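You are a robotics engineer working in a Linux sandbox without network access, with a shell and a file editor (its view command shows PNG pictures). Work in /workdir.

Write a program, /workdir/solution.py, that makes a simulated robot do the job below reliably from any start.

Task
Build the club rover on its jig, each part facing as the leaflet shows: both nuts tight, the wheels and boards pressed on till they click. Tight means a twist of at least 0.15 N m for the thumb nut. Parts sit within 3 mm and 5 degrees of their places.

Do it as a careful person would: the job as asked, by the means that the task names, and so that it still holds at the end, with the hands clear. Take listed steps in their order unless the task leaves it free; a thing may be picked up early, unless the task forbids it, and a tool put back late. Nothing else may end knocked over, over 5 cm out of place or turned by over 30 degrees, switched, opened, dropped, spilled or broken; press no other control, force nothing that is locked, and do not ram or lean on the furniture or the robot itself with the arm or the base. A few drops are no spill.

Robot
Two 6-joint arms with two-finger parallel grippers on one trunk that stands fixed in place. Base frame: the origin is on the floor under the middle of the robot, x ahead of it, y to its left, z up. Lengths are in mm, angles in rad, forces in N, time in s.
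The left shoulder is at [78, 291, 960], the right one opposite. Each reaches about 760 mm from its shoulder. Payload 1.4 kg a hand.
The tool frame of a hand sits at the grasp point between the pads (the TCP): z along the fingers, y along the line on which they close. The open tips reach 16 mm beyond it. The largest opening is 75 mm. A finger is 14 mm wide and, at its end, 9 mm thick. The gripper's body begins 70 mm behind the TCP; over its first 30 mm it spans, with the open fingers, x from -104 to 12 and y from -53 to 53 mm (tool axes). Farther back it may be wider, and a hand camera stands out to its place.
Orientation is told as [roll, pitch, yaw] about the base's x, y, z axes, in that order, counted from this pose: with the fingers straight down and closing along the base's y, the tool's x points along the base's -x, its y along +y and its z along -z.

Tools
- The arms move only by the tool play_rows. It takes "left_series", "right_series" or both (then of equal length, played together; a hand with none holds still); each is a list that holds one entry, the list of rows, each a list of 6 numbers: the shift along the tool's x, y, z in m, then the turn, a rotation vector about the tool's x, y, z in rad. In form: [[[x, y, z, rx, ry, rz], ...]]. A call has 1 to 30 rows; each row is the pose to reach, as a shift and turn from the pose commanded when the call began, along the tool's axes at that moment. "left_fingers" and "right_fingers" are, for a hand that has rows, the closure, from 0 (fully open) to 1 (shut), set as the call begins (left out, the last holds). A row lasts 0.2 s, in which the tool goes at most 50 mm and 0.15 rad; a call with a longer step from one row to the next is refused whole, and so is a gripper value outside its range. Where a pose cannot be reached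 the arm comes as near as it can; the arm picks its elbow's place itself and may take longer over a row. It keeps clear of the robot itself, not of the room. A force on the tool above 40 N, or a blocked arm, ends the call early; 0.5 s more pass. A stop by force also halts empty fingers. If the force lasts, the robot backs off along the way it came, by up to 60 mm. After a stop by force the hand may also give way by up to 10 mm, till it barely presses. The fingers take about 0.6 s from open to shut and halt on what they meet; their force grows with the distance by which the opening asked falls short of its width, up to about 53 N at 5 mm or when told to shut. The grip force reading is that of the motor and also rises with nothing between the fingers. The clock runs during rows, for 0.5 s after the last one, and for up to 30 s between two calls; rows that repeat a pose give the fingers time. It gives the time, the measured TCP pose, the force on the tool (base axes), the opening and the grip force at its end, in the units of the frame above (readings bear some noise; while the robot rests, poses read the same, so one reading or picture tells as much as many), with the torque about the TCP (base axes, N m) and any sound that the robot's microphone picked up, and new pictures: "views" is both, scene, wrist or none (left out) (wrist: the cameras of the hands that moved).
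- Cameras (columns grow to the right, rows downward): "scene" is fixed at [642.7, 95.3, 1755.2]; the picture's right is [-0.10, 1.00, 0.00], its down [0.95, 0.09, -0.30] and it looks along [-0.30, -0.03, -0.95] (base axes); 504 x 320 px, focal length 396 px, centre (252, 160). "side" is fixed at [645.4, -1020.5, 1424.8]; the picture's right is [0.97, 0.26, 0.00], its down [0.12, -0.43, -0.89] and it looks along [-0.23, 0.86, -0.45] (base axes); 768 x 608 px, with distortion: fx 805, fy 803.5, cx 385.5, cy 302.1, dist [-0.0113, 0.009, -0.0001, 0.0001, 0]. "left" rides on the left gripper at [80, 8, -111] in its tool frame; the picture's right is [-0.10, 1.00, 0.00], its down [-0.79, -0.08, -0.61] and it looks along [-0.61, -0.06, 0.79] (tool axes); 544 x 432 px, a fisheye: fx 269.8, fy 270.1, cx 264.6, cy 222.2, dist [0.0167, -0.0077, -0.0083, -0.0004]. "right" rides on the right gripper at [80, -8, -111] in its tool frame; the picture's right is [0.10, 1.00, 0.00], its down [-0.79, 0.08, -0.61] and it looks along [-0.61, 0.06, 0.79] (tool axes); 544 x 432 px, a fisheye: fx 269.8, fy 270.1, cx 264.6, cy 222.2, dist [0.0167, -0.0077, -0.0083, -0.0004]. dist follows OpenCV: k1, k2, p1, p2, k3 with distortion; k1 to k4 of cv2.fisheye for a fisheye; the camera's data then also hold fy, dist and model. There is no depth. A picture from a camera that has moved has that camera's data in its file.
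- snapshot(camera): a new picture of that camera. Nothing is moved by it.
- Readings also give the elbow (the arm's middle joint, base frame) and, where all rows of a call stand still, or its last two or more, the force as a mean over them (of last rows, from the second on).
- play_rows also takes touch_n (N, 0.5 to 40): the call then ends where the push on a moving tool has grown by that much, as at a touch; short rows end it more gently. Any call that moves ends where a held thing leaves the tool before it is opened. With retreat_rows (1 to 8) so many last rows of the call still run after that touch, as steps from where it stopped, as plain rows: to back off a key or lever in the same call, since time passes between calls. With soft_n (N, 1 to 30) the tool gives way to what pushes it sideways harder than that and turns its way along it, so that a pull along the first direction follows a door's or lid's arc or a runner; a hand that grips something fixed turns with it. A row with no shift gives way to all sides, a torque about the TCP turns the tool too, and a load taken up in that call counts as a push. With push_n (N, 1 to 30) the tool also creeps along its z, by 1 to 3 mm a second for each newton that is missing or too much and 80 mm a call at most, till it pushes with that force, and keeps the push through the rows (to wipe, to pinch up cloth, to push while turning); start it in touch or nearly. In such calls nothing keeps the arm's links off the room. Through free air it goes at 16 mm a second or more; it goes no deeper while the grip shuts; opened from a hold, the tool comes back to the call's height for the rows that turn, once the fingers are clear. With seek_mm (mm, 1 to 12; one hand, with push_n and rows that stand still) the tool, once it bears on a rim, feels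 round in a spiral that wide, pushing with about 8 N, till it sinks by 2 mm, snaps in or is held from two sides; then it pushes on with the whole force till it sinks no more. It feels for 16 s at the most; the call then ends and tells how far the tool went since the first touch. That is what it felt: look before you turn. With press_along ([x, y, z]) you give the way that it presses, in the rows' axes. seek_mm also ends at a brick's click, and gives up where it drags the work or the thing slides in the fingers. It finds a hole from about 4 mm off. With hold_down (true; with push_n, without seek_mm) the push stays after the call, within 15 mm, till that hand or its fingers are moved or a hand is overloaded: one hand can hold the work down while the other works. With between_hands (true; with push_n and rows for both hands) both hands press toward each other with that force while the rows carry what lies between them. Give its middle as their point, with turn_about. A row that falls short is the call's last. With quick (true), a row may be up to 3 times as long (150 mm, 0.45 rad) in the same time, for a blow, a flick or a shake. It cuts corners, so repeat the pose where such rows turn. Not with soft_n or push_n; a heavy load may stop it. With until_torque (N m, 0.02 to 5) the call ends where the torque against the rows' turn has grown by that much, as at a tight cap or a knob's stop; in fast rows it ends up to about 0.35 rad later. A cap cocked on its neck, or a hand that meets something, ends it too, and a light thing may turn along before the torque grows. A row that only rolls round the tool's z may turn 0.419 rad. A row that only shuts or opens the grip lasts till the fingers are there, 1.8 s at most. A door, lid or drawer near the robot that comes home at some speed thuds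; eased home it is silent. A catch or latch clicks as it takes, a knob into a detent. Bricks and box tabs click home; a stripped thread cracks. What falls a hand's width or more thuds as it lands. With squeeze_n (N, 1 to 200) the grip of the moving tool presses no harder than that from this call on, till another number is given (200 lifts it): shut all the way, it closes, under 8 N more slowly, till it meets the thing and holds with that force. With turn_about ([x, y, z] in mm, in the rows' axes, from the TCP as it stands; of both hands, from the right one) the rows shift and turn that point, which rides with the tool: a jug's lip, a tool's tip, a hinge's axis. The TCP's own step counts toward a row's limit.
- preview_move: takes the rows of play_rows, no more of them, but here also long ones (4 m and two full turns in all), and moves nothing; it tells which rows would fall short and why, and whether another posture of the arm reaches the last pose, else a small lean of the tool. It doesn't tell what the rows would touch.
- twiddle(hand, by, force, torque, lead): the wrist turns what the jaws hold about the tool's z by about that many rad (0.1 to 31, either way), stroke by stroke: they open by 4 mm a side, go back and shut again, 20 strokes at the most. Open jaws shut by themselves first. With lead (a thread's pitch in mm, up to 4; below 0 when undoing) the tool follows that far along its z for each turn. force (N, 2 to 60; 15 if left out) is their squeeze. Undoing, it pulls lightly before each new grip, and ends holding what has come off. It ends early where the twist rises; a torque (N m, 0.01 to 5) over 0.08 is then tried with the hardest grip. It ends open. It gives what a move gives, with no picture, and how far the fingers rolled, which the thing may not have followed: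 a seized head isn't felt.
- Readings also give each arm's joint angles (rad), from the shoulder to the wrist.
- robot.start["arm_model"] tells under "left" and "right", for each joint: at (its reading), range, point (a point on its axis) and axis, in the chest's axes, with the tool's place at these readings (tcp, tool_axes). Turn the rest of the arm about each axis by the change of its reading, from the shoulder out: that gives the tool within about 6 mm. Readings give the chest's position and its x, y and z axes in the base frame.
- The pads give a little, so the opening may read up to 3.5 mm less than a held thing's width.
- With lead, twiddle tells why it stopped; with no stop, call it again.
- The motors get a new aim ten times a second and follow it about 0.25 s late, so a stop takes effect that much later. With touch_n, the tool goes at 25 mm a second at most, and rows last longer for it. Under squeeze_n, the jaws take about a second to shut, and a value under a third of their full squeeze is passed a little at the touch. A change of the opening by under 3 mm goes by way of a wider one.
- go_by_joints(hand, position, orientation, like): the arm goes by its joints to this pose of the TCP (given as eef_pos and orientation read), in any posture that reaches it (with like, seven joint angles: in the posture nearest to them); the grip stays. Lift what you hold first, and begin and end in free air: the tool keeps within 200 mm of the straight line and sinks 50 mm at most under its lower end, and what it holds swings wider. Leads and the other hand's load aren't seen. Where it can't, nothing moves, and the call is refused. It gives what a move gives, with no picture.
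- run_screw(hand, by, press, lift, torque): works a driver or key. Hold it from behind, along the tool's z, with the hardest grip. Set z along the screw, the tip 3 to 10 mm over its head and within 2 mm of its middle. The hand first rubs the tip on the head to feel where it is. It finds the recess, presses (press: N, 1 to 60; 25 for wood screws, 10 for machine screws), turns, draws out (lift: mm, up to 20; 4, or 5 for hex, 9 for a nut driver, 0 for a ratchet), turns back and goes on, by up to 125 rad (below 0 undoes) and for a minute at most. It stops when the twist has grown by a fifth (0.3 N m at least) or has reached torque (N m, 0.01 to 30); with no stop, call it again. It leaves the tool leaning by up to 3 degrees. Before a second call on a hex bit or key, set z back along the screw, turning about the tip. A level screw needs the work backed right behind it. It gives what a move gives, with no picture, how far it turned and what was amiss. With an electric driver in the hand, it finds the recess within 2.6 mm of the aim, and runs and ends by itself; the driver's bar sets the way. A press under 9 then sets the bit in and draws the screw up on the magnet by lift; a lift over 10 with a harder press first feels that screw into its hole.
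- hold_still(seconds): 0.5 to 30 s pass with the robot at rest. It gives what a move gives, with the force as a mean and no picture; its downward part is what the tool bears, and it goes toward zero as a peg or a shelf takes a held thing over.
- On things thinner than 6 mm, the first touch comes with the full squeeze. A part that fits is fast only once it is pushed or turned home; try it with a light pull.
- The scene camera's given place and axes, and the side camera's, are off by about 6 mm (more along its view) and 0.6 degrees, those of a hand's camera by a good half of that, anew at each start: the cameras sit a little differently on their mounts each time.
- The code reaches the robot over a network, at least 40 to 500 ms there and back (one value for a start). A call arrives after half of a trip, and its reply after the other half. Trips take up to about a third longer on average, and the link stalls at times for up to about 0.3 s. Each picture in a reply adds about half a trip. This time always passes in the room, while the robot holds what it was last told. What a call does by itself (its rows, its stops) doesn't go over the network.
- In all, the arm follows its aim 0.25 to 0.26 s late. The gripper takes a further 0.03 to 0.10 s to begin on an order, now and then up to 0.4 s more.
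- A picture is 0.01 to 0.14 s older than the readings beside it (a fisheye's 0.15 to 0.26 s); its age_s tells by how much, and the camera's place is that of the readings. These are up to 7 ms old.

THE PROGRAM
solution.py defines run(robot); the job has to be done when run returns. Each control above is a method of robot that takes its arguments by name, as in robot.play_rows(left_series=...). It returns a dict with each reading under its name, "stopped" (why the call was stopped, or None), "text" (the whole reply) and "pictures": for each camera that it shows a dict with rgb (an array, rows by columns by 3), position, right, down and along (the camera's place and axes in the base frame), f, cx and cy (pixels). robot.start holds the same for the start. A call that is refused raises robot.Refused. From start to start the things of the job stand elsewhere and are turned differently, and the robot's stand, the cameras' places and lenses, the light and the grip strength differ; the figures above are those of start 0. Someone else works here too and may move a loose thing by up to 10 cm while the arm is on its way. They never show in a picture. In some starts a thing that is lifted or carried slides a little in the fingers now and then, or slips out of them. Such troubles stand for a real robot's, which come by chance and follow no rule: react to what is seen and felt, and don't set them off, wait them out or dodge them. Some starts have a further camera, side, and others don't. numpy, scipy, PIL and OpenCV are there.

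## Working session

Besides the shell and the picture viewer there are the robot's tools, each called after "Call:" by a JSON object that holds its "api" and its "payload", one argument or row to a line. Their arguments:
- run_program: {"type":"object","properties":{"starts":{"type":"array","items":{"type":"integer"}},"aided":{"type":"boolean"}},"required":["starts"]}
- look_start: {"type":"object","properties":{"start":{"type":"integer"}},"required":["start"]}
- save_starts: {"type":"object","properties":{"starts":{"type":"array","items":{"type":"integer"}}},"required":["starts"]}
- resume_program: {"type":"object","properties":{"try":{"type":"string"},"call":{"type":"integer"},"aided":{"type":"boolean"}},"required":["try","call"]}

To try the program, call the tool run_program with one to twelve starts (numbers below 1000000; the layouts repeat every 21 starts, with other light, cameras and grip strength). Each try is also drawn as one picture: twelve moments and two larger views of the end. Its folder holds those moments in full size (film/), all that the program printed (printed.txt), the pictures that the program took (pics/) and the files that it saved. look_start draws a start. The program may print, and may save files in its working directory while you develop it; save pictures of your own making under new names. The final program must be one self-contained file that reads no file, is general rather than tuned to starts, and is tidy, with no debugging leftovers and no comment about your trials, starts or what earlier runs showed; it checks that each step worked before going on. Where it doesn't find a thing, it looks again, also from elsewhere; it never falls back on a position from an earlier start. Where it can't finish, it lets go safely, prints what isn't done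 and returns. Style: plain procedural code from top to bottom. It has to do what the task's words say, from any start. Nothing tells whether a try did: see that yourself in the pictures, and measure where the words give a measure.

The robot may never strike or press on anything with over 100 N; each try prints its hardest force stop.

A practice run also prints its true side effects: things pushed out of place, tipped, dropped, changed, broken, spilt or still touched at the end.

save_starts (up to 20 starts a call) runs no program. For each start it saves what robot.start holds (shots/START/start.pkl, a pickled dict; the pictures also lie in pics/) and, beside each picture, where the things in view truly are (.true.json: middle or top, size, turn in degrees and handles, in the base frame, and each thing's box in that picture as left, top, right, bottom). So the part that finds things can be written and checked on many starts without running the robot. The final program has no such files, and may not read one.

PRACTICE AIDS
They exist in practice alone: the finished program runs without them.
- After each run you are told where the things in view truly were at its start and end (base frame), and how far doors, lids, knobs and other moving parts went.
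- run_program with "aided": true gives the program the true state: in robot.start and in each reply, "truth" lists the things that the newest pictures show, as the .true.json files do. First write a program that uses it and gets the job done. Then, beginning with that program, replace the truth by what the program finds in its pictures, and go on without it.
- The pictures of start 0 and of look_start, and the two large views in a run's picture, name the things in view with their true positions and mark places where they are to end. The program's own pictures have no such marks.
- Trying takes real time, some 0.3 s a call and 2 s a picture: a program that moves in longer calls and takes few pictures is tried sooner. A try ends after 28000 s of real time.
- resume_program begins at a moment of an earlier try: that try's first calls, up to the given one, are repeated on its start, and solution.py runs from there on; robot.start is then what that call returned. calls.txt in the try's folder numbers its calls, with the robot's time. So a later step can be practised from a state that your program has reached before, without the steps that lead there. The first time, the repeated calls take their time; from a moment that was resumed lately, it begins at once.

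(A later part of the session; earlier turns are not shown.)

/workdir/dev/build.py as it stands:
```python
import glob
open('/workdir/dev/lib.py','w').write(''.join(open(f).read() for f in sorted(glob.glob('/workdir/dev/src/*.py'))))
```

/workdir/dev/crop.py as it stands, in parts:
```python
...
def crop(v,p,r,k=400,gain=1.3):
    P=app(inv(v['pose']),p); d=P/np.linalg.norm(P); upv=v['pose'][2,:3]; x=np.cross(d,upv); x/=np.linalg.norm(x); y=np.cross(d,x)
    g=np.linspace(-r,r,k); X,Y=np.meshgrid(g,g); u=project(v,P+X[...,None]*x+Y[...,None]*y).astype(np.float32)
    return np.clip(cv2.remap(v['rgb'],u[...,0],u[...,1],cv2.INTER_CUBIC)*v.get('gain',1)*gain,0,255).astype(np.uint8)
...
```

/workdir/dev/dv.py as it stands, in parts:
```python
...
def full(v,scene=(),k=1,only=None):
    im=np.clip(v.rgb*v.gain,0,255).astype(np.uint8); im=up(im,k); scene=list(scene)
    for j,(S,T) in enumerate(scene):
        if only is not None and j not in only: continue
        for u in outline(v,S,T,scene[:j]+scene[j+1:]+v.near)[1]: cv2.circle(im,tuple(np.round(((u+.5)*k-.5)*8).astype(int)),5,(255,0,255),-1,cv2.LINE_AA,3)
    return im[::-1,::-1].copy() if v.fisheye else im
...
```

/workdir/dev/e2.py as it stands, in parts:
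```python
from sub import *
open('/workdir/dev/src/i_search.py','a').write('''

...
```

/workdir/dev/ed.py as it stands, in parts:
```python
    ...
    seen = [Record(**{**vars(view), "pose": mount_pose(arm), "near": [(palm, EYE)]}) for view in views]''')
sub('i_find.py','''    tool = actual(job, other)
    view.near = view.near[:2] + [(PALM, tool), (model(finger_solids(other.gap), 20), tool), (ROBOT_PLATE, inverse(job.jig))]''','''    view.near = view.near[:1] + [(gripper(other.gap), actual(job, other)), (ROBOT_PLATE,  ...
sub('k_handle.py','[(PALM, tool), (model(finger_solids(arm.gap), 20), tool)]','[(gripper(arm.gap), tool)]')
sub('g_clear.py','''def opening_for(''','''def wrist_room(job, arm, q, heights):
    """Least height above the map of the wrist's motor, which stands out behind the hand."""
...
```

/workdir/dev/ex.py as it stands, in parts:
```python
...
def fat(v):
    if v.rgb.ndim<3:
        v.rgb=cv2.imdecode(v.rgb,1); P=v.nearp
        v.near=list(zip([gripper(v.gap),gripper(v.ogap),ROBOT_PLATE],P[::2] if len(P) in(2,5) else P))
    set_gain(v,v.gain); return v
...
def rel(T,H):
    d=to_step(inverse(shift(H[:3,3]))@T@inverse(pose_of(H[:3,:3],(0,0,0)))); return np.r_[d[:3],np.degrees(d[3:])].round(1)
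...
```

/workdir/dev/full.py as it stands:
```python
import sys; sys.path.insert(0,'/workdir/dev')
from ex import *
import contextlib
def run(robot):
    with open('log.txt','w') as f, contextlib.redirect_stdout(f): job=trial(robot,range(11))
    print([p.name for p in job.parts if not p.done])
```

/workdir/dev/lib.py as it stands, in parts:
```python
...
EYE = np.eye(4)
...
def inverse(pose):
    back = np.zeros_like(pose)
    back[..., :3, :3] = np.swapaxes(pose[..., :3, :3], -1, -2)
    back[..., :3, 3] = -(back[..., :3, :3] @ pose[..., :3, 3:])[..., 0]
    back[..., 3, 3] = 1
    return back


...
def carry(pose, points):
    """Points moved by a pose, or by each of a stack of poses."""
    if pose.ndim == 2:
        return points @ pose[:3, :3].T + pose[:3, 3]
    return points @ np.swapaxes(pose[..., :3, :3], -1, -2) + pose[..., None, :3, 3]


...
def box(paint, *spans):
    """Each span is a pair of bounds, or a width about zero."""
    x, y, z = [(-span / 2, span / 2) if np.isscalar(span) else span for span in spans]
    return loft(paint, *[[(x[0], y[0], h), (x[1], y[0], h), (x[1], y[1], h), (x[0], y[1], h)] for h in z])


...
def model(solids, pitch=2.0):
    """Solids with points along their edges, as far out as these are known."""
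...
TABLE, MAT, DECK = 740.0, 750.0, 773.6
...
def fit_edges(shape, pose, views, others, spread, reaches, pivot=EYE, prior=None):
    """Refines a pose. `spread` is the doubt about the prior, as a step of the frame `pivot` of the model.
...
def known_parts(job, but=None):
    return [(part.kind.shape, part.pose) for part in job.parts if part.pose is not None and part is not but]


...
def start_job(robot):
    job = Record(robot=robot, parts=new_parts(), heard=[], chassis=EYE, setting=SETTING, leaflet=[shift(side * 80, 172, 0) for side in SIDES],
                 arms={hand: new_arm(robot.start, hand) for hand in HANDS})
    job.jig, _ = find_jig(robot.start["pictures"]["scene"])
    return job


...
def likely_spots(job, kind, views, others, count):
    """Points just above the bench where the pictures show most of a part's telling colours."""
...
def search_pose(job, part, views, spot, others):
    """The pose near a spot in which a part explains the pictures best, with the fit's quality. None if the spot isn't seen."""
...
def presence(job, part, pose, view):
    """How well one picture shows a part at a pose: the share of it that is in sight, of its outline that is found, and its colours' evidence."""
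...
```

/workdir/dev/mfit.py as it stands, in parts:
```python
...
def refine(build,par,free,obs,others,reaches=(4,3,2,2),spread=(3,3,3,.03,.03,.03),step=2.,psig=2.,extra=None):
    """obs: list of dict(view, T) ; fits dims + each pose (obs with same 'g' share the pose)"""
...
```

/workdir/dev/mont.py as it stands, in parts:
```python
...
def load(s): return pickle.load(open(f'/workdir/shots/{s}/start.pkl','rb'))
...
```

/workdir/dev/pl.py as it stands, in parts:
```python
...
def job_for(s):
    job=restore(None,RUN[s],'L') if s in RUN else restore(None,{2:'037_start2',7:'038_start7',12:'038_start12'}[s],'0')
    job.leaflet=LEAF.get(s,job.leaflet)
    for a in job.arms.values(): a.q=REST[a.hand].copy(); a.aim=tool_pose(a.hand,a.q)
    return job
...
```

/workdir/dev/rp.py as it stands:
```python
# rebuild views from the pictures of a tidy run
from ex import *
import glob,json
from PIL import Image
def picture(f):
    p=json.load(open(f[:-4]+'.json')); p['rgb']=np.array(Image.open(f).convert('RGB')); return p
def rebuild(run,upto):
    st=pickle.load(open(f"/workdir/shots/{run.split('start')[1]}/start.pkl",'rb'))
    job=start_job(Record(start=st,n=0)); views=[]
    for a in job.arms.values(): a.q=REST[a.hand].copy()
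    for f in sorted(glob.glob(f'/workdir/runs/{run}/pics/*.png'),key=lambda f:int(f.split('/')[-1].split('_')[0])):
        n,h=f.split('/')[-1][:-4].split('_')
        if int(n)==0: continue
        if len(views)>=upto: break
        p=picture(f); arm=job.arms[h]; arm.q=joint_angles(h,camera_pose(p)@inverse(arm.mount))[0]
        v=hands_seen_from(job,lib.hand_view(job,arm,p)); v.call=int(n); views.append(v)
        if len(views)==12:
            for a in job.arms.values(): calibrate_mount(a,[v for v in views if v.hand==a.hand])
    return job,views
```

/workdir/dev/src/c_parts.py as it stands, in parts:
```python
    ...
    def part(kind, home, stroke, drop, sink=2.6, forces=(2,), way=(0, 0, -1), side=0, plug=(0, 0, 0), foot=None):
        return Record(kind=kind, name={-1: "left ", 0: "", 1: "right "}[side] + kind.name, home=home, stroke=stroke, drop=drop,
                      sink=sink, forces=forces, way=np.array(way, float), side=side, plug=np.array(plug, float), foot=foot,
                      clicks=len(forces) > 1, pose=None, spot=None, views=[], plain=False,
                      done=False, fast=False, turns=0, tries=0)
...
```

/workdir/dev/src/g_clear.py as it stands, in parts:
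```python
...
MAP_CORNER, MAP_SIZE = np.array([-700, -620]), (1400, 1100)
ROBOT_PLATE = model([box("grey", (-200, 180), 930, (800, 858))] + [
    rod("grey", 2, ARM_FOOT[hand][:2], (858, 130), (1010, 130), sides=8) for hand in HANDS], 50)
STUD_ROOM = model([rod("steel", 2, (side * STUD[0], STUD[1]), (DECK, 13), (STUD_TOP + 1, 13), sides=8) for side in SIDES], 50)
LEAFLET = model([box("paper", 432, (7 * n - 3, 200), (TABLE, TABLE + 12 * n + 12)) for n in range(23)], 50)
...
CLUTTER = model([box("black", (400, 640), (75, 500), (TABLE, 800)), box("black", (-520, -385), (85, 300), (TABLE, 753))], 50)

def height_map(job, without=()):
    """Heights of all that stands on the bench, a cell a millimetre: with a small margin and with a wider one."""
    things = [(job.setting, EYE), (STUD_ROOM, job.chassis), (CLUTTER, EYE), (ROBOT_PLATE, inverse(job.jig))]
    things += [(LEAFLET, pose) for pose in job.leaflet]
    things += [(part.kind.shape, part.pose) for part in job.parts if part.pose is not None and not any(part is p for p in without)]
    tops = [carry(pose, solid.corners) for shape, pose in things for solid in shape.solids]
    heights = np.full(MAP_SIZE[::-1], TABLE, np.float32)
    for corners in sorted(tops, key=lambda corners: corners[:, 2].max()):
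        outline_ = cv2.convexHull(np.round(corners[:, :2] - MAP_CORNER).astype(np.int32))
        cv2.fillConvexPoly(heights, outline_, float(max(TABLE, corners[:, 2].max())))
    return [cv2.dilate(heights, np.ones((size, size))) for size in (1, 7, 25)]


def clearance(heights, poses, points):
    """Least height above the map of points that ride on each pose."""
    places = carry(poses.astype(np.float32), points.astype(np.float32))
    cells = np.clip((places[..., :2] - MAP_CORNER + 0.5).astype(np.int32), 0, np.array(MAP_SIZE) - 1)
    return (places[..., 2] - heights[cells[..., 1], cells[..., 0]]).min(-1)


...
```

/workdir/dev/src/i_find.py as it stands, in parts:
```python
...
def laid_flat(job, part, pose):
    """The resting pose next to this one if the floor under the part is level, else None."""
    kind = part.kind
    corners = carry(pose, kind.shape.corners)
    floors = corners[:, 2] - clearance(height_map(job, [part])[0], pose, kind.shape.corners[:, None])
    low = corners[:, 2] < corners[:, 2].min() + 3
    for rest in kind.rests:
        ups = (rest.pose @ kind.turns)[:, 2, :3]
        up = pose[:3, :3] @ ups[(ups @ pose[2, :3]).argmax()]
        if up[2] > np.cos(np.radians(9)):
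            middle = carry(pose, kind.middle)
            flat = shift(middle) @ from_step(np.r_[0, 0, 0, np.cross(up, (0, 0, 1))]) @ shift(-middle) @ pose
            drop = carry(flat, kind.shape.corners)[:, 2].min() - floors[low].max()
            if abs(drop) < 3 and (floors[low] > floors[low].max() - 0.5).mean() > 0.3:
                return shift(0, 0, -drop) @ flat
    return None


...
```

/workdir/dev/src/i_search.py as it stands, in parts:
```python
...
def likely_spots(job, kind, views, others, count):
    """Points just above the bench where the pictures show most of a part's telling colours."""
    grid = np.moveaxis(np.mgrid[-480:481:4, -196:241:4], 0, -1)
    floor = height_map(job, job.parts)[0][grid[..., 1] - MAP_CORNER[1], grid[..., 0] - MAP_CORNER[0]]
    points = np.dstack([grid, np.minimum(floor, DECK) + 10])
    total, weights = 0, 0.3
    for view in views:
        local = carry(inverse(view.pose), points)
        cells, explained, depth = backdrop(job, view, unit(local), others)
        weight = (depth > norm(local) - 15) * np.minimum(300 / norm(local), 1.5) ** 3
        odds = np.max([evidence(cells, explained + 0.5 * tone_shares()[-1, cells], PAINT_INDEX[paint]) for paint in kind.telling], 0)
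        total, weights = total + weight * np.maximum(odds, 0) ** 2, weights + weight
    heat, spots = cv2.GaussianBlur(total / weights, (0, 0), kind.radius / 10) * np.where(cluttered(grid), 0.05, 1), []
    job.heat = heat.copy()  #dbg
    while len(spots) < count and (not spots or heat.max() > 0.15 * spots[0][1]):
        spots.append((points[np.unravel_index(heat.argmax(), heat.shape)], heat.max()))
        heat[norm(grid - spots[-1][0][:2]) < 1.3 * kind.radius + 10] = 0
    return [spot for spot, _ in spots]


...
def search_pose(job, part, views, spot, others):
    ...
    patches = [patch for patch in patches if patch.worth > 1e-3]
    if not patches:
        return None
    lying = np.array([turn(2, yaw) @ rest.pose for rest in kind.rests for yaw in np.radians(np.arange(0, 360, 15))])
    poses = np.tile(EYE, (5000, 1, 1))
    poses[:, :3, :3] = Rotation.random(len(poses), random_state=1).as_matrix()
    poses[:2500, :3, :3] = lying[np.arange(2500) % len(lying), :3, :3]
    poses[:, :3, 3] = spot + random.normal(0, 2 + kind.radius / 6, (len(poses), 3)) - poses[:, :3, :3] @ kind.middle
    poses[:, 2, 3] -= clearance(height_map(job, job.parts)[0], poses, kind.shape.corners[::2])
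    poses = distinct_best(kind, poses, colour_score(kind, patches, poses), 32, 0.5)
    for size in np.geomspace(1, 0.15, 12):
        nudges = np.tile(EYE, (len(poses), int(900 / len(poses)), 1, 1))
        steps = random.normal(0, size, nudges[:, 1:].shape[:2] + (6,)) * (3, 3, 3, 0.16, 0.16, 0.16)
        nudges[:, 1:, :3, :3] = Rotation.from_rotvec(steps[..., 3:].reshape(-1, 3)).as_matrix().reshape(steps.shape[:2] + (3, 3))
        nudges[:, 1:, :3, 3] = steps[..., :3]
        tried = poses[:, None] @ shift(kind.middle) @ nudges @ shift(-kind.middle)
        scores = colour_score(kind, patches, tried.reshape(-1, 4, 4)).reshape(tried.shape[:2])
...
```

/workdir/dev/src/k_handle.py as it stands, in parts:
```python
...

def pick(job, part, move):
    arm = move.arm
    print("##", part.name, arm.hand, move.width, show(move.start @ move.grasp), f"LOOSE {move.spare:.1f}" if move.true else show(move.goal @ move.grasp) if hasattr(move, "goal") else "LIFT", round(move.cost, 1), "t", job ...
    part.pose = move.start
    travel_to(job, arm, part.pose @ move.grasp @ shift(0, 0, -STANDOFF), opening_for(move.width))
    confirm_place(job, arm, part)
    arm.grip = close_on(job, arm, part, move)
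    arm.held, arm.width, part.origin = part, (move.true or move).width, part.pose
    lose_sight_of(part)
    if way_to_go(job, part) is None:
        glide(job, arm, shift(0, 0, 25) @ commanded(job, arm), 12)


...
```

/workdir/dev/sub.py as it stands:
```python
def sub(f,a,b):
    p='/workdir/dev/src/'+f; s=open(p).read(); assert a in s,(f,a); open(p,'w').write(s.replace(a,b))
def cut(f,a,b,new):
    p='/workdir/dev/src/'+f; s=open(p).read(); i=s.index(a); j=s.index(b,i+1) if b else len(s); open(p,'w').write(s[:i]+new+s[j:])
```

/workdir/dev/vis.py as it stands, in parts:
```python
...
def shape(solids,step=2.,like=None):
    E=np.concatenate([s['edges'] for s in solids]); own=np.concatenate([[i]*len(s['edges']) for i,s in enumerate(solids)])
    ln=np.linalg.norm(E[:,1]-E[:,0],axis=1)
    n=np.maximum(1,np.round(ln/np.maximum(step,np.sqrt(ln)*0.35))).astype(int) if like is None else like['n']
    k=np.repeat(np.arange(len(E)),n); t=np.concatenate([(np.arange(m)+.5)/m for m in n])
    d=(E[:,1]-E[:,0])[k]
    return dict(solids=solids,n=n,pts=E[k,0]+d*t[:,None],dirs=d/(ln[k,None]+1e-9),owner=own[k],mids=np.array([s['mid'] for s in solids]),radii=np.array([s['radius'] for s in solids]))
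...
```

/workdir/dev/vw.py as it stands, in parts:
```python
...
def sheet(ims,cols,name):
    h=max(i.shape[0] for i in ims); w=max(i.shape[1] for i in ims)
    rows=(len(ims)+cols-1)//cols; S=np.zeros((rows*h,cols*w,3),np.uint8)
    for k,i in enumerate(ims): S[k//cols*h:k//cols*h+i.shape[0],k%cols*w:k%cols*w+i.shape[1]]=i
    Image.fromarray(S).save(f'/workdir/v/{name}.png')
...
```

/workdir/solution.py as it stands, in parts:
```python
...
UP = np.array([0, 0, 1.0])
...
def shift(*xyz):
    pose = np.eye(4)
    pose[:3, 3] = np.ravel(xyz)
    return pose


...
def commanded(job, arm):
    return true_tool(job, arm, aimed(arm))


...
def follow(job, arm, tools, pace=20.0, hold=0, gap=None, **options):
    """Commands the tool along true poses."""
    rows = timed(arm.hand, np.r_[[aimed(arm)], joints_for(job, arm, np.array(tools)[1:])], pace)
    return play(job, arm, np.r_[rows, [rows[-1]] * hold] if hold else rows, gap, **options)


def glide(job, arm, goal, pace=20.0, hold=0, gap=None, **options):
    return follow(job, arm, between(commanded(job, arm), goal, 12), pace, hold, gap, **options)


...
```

View /workdir/v/a.png

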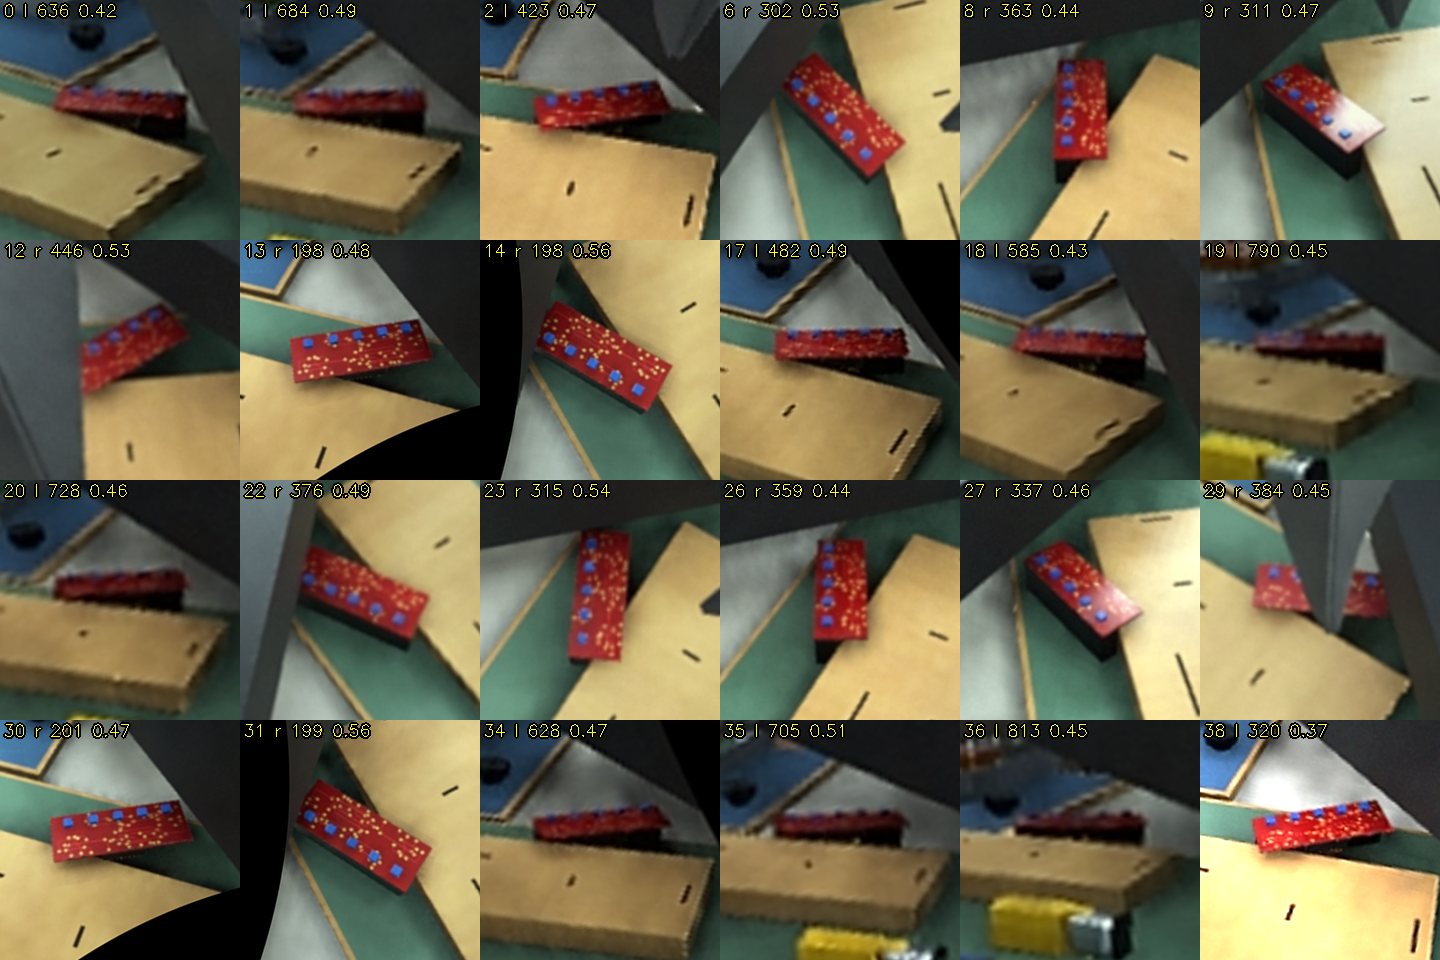

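```bash
cd /workdir/dev; export OMP_NUM_THREADS=1 OPENBLAS_NUM_THREADS=1
cat > t44.py <<'E'
from rp import *
from pl import job_for
V=[fat(v) for v in pickle.load(open('V256.pkl','rb'))]
job=job_for(4); part=job.parts[9]; true=part.pose; part.pose=None
others=known_parts(job,part)
ims=[]
for views in (V[:12],V[:15],V[15:32]):
    views=[v for v in views if v.sure]
    spots=likely_spots(job,part.kind,views,others,3); print(np.round(spots))
    for spot in spots[:2]:
        f=search_pose(job,part,views,spot,others)
        if f is None: print('none'); continue
        print(np.round([f.score,f.colour,f.lead],2),rel(f.pose,true),[ (round(g.score,2),round(g.colour,2)) for g in job.fits])
        if spot is spots[0]:
            ims+=[crop(v,spot,60,300,[(part.kind.shape,f.pose)]) for v in f.views]
            for v in f.views: print('  ',np.round(presence(job,part,true,v),2))
sheet(ims,4,'a')
E
python3 t44.py; grep -n "def line_sensor_solids" -A16 src/c_parts.py; grep -n "^PAINTS" -A12 src/*.py
```

```text
[[ 320.  -12.  760.]
 [-372.   96.  750.]
 [-236.  -80.  760.]]
[0.04 1.27 1.44] [  16.   -12.6   62.4  -29.6 -163.7  -11.9] [(np.float64(0.04), np.float64(1.27)), (np.float64(0.03), np.float64(1.14)), (np.float64(0.02), np.float64(1.11)), (np.float64(0.03), np.float64(1.12))]
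   [0.85 0.69 2.12]
   [0.99 0.49 2.19]
   [0.98 0.63 2.03]
   [0.9  0.55 1.82]
[ 0.14 -0.02  0.  ] [-708.   114.5  -28.5   33.2    9.4   69.8] [(np.float64(0.14), np.float64(-0.02)), (np.float64(0.13), np.float64(-0.38)), (np.float64(0.11), np.float64(-0.33)), (np.float64(0.12), np.float64(-0.29))]
[[ 316.    0.  760.]
 [-372.   96.  750.]]
[0.58 2.24 3.57] [ 0.  -0.3  0.  -0.2  0.3  0.1] [(np.float64(0.58), np.float64(2.24)), (np.float64(0.35), np.float64(1.7)), (np.float64(0.22), np.float64(1.66)), (np.float64(0.38), np.float64(1.62))]
   [0.95 0.52 2.18]
   [0.81 0.68 1.65]
   [0.85 0.69 2.12]
   [0.99 0.49 2.19]
[ 0.14 -0.02  0.  ] [-708.   114.5  -28.5   33.2    9.4   69.8] [(np.float64(0.14), np.float64(-0.02)), (np.float64(0.13), np.float64(-0.38)), (np.float64(0.11), np.float64(-0.33)), (np.float64(0.12), np.float64(-0.29))]
[[ 320.   -4.  760.]
 [-380.   96.  750.]]
[0.39 1.57 1.06] [-6.4 12.  -0.1 -0.4  0.2  0.3] [(np.float64(0.32), np.float64(1.81)), (np.float64(0.39), np.float64(1.57)), (np.float64(0.08), np.float64(1.04)), (np.float64(0.02), np.float64(0.95))]
   [0.84 0.67 1.58]
   [0.95 0.51 2.1 ]
   [0.91 0.63 2.26]
   [0.98 0.56 2.  ]
[ 0.14 -0.49  0.  ] [-693.4  109.6  -22.2  113.1   74.9   66.3] [(np.float64(0.14), np.float64(-0.49)), (np.float64(0.15), np.float64(-0.4)), (np.float64(0.1), np.float64(-0.41)), (np.float64(0.1), np.float64(-0.63))]
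50:def line_sensor_solids():
51-    return [box("maroon", 75.8, 28.7, (-1.6, 0)), box("black", 75.6, (-14, -2.9), (-24.6, -1.6)),
52-            box("black", 24.2, about(10.7, 6.5), (-8.6, -1.6)), box("gold", 19, about(10.7, 0.8), (-14.7, -8.6))
53-            ] + [box("trimmer", about(14 * place, 4.7), about(-7.6, 4.7), (0, 2.9)) for place in range(-2, 3)]
54-
55-
56-def sonar_solids():
57-    solids = [box("teal", 45.1, 1.6, 21), box("black", 13.6, (-8, 3.5), (-14.6, -10.5)), box("gold", 8.8, 0.8, (-20.8, -14.6)),
58-              box("black", 26, (0.8, 1.1), 7)]
59-    for side in SIDES:
60-        solids += [rod("steel", 1, (side * 13.1, 0), (-12.5, 14.6), (-11.6, 15.8), (-0.8, 15.8)),
61-                   rod("mesh", 1, (side * 13.1, 0), (-12.52, 12.2), (-12, 12.2))]
62-    return solids
63-
64-
65-# The room that a finger takes, in steps: z from and to, back edge, thickness.
66-FINGER_STEPS = ((5.5, 16, -7, 9), (-13, 5.5, -31, 10), (-30, -13, -52, 17), (-44, -30, -62, 22))
src/b_solid.py:6:PAINTS = {
src/b_solid.py-7-    "mat": (82, 118, 101, 1), "wood": (158, 137, 92, 1), "table": (199, 204, 198, 1), "paper": (209, 211, 207, 1),
src/b_solid.py-8-    "blue": (28, 59, 127, 1), "navy": (71, 98, 127, 1), "white": (195, 203, 205, 1.2), "socket": (48, 53, 60, 1),
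src/b_solid.py-9-    "slot": (34, 36, 37, 1), "stud": (90, 78, 47, 1.5), "steel": (120, 128, 124, 2.2), "grey": (58, 60, 66, 1.2),
src/b_solid.py-10-    "black": (30, 31, 33, 1.1), "brass": (112, 91, 33, 2), "bore": (55, 42, 15, 1.3), "yellow": (210, 183, 33, 1.2),
src/b_solid.py-11-    "red": (180, 40, 37, 1.1), "hole": (55, 35, 32, 1.5), "orange": (155, 66, 24, 1.3), "hub": (100, 106, 100, 1.4),
src/b_solid.py-12-    "cell": (39, 128, 70, 1.1), "copper": (160, 80, 42, 1.3), "green": (29, 90, 46, 1.1), "maroon": (138, 35, 31, 1.1),
src/b_solid.py-13-    "trimmer": (45, 90, 185, 1), "teal": (28, 92, 96, 1.2), "mesh": (70, 76, 79, 1.2), "gold": (150, 135, 75, 1.6),
src/b_solid.py-14-}
src/b_solid.py-15-PAINT_INDEX = {name: index for index, name in enumerate(PAINTS)}
src/b_solid.py-16-
src/b_solid.py-17-
src/b_solid.py-18-def tone(rgb):
```

View /workdir/v/a.png

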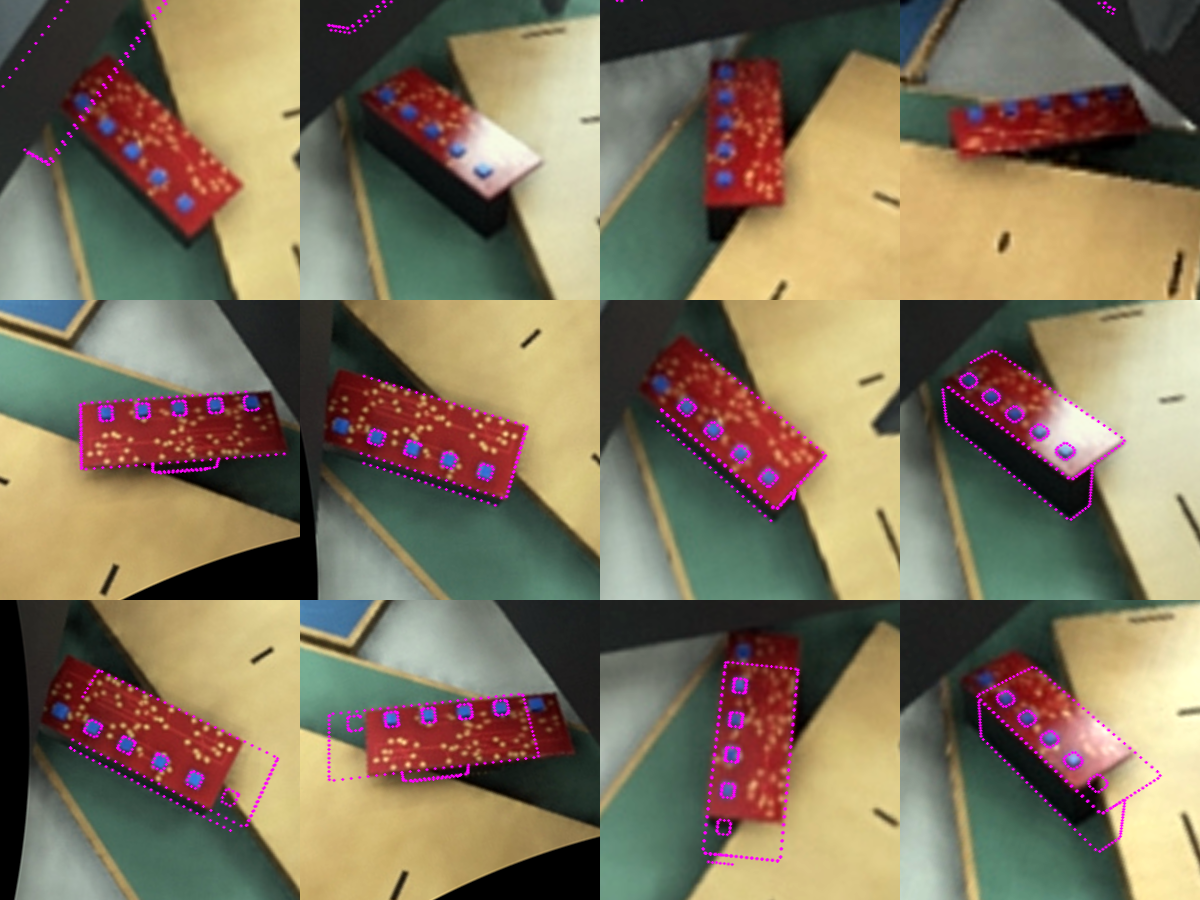

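```bash
cd /workdir/dev; export OMP_NUM_THREADS=1 OPENBLAS_NUM_THREADS=1
python3 - <<'E'
from sub import *
cut('g_clear.py','def height_map(','def clearance(','''def heights_of(job, things, without):
    """Heights of these things and of the parts, a cell a millimetre."""
    things = things + [(part.kind.shape, part.pose) for part in job.parts if part.pose is not None and not any(part is p for p in without)]
    tops = [carry(pose, solid.corners) for shape, pose in things for solid in shape.solids]
    heights = np.full(MAP_SIZE[::-1], TABLE, np.float32)
    for corners in sorted(tops, key=lambda corners: corners[:, 2].max()):
        outline_ = cv2.convexHull(np.round(corners[:, :2] - MAP_CORNER).astype(np.int32))
        cv2.fillConvexPoly(heights, outline_, float(max(TABLE, corners[:, 2].max())))
    return heights


def floor_map(job, without):
    """Heights of what a part may lie on."""
    return heights_of(job, [(job.setting, EYE)], without)


def height_map(job, without=()):
    """Heights of all that a hand must stay above: exactly, with a small margin and with a wider one."""
    things = [(job.setting, EYE), (STUD_ROOM, job.chassis), (CLUTTER, EYE), (ROBOT_PLATE, inverse(job.jig))]
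    heights = heights_of(job, things + [(LEAFLET, pose) for pose in job.leaflet], without)
    return [cv2.dilate(heights, np.ones((size, size))) for size in (1, 7, 25)]


''')
sub('i_find.py','clearance(height_map(job, [part])[0], pose, kind','clearance(floor_map(job, [part]), pose, kind')
sub('i_search.py','floor = height_map(job, job.parts)[0][','floor = floor_map(job, job.parts)[')
sub('i_search.py','clearance(height_map(job, job.parts)[0], poses','clearance(floor_map(job, job.parts), poses')
E
python3 build.py; python3 t44.py | cut -c1-100
cat > t45.py <<'E'
from rp import *
from pl import job_for
V=[fat(v) for v in pickle.load(open('V256.pkl','rb'))]
job=job_for(4)
for v in V: v.near=v.near[:1]
sheet([full(V[i],[(ROBOT_PLATE,inverse(job.jig))]) for i in (2,13,38,9)],2,'a')
for s in range(21):
    job=job_for(s)
    for p in job.parts:
        if p.pose is None: print(s,p.name,'unknown'); continue
        x=carry(job.jig@p.pose,p.kind.shape.corners)[:,0].min()
        if x<235: print(s,p.name,x.round(),carry(job.jig@p.pose,p.kind.middle).round())
E
python3 t45.py
```

```text
[[ 324.  -20.  760.]
 [-372.   96.  750.]
 [ 304.   36.  776.]]
[0.59 2.19 2.53] [ 0.1 -0.5  0.  -0.2  0.6 -0. ] [(np.float64(0.58), np.float64(2.2)), (np.float64(0
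   [0.85 0.69 2.12]
   [0.99 0.49 2.19]
   [0.98 0.63 2.03]
   [0.9  0.55 1.82]
[0.24 0.03 0.8 ] [-695.1  127.6  -36.8   46.3   27.2  142.1] [(np.float64(0.16), np.float64(-0.04)),
[[ 316.    0.  760.]
 [-372.   96.  750.]
 [ 336.  -56.  760.]]
[0.58 2.24 2.2 ] [-0.  -0.3  0.1 -0.1  0.2  0.1] [(np.float64(0.58), np.float64(2.24)), (np.float64(
   [0.95 0.52 2.18]
   [0.81 0.68 1.65]
   [0.85 0.69 2.12]
   [0.99 0.49 2.19]
[0.24 0.03 0.8 ] [-695.1  127.6  -36.8   46.3   27.2  142.1] [(np.float64(0.16), np.float64(-0.04)),
[[ 320.   -4.  760.]
 [-380.   96.  750.]
 [ 340.  -60.  760.]]
[0.58 2.22 2.23] [ 0.1 -0.2 -0.  -0.1  0.6  0. ] [(np.float64(0.58), np.float64(2.22)), (np.float64(
   [0.84 0.67 1.58]
   [0.95 0.51 2.1 ]
   [0.91 0.63 2.26]
   [0.98 0.56 2.  ]
[ 0.15 -0.3   0.  ] [-718.    85.9   -6.8   -8.4  -33.2   27.6] [(np.float64(0.15), np.float64(-0.3)
0 clamp 172.0 [218. 285. 762.]
4 line sensor 163.0 [ 203. -265.  764.]
15 clamp 226.0 [272. 196. 762.]
15 left thumb nut 223.0 [236. 313. 748.]
20 battery holder 235.0 [268. 109. 759.]
```

View /workdir/v/a.png

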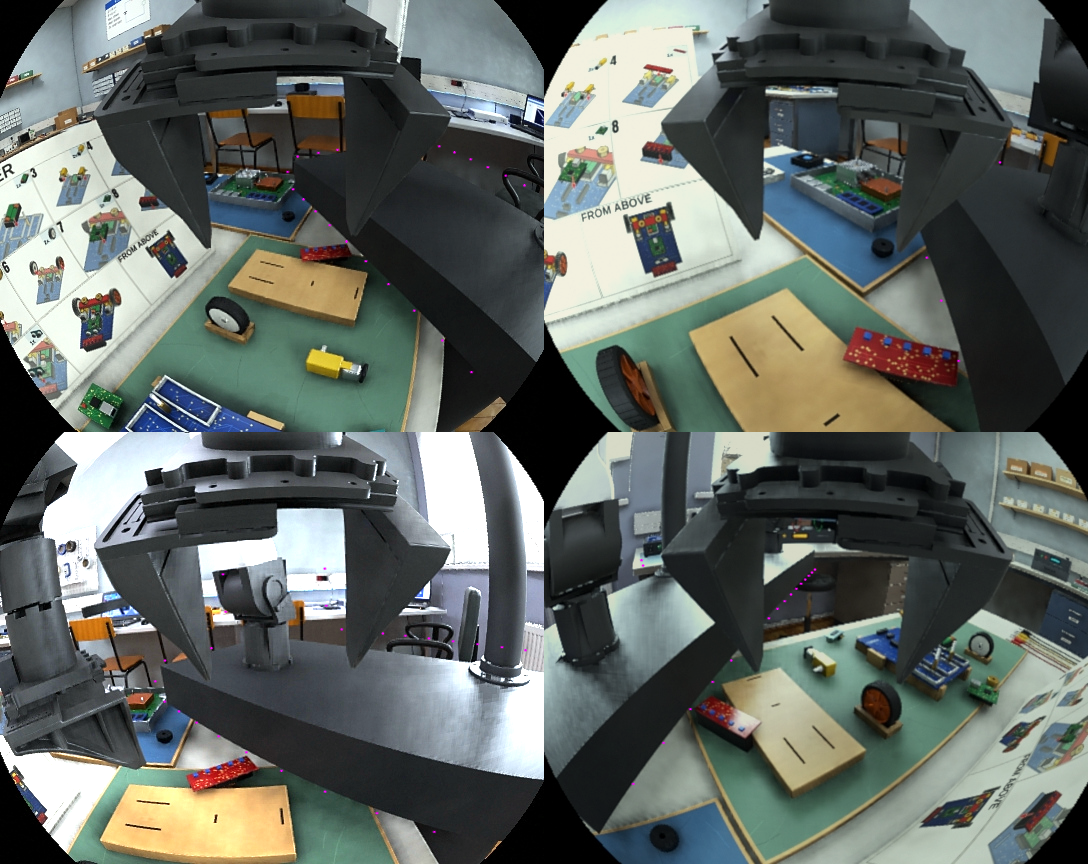

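```bash
cd /workdir/dev; export OMP_NUM_THREADS=1 OPENBLAS_NUM_THREADS=1
cat > t45.py <<'E'
from rp import *
V=[fat(v) for v in pickle.load(open('V256.pkl','rb'))]
st=pickle.load(open("/workdir/shots/256/start.pkl",'rb')); job=start_job(Record(start=st,n=0))
for v in V: v.near=v.near[:1]
obs=[Record(view=v,T=inverse(job.jig),g=0,others=[]) for v in V if v.sure]
B=lambda p:[box('grey',(-200,p.x),2*p.y,(p.lo,p.hi))]
par=refine(B,dict(x=170,y=460,lo=808,hi=858),['x','y','lo','hi'],obs,reaches=(12,8,4,2),spread=(.01,.01,.01,1e-5,1e-5,1e-5),step=6,psig=20)
S=model(B(Record(**par)),6)
sheet([full(V[i],[(S,inverse(job.jig))]) for i in (2,13,38,9)],2,'a')
E
python3 t45.py
```

```text
Traceback (most recent call last):
  File "/workdir/dev/t45.py", line 7, in <module>
    par=refine(B,dict(x=170,y=460,lo=808,hi=858),['x','y','lo','hi'],obs,reaches=(12,8,4,2),spread=(.01,.01,.01,1e-5,1e-5,1e-5),step=6,psig=20)
  File "/workdir/dev/dv.py", line 36, in refine
    dS=[(model(B({**par,k:par[k]+.05}),step,S.counts).points-S.points)/.05 for k in free]; pts=S.points.copy()
                                            ^^^^^^^^
AttributeError: 'types.SimpleNamespace' object has no attribute 'counts'. Did you mean: 'points'?
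```

View /workdir/v/a.png

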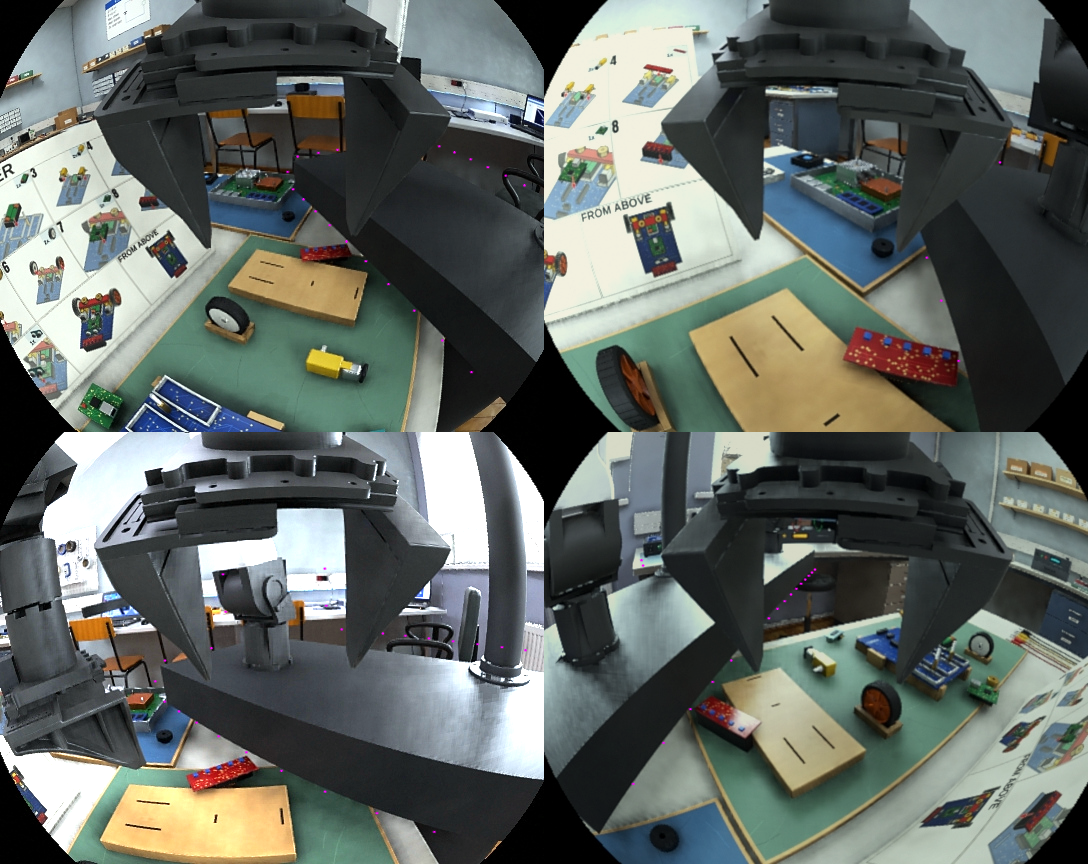

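```bash
cd /workdir/dev; export OMP_NUM_THREADS=1 OPENBLAS_NUM_THREADS=1
cat > t45.py <<'E'
from rp import *
V=[fat(v) for v in pickle.load(open('V256.pkl','rb'))]
st=pickle.load(open("/workdir/shots/256/start.pkl",'rb')); job=start_job(Record(start=st,n=0))
for v in V: v.near=v.near[:1]
V2=[v for v in V if v.sure]
for h in (40,50,60):
  for x0,z0 in ((170,808),(175,800)):
    S=model([box('grey',(-200,x0),920,(z0,z0+h))],6)
    f=fit_edges(S,inverse(job.jig),V2,[],(10,0.01,10,1e-5,1e-5,1e-5),(12,8,4,2)); T=job.jig@f.pose
    print(h,round(f.score,2),(T[:3,3]+(x0,0,z0)).round(1))
E
python3 t45.py
```

```text
40 0.34 [167.3  -0.  794.3]
40 0.35 [167.3  -0.  794.2]
50 0.34 [167.4   0.  794.4]
50 0.35 [167.4   0.  794.4]
60 0.4 [167.1   0.  794. ]
60 0.4 [167.2   0.  794. ]
```

```bash
cd /workdir/dev; export OMP_NUM_THREADS=1 OPENBLAS_NUM_THREADS=1
python3 - <<'E'
from sub import *
sub('g_clear.py','ROBOT_PLATE = model([box("grey", (-200, 180), 930, (800, 858))]','PLATE_FRONT = 178.0\nROBOT_PLATE = model([box("grey", (-200, PLATE_FRONT), 930, (794, 858))]')
sub('k_handle.py','''        glide(job, arm, shift(0, 0, 25) @ commanded(job, arm), 12)
''','''        lift(job, arm)
''')
sub('k_handle.py','''def pick(job, part, move):''','''def lift(job, arm):
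    """Lifts the held part off the bench, and draws it out from under the robot's plate if it lies there."""
    under = PLATE_FRONT + 15 - carry(job.jig @ arm.held.pose, arm.held.kind.shape.corners)[:, 0].min()
    tool = commanded(job, arm)
    steps = [(0, 0), (0, 14), (max(under, 0) / 3, 22), (max(under, 0), 25)]
    follow(job, arm, [shift(out * job.jig[0, :3] + up * UP) @ tool for out, up in steps], 12)


def pick(job, part, move):''')
E
grep -n "lift" src/*.py | grep -v '"""' | cut -c1-170; python3 build.py; cp full.py ../solution.py
```

```text
src/g_clear.py:62:def grasp_table(job, arm, grasps, poses, maps, slack, lift):
src/g_clear.py:65:    The fingers need `slack` of room on each side, and the hand must also reach the pose shifted by `lift`.
src/g_clear.py:69:    for change in (lambda t: t, lambda t: shift(lift) @ t, lambda t: t @ shift(0, 0, -STANDOFF)):
src/g_clear.py:89:def grasp_costs(job, arm, grasps, poses, maps, slack=5, lift=(0, 0, 25)):
src/g_clear.py:91:    cost = grasp_table(job, arm, grasps, poses, maps, slack, lift)[0]
src/k_handle.py:41:def lift(job, arm):
src/k_handle.py:59:        lift(job, arm)
src/k_handle.py:130:        for lift in (0, 3):
src/k_handle.py:131:            cost, poses = grasp_costs(job, arm, held, shift(0, 0, lift) @ pose @ part.kind.turns, maps)
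src/k_handle.py:132:            options.setdefault(risk, []).extend([(risk + cost[0] + lift, poses[0])] * int(np.isfinite(cost[0])))
```

```bash
cd /workdir/dev; export OMP_NUM_THREADS=1 OPENBLAS_NUM_THREADS=1
python3 - <<'E'
from sub import *
sub('k_handle.py','def lift(job, arm):','def lift_off(job, arm):')
sub('k_handle.py','        lift(job, arm)\n','        lift_off(job, arm)\n')
E
python3 build.py; sed -i 's/^import contextlib/import contextlib\nlib.TRIES=7/' full.py; cp full.py ../solution.py; cat ../solution.py
```

```text
import sys; sys.path.insert(0,'/workdir/dev')
from ex import *
import contextlib
lib.TRIES=7
def run(robot):
    with open('log.txt','w') as f, contextlib.redirect_stdout(f): job=trial(robot,range(11))
    print([p.name for p in job.parts if not p.done])
```

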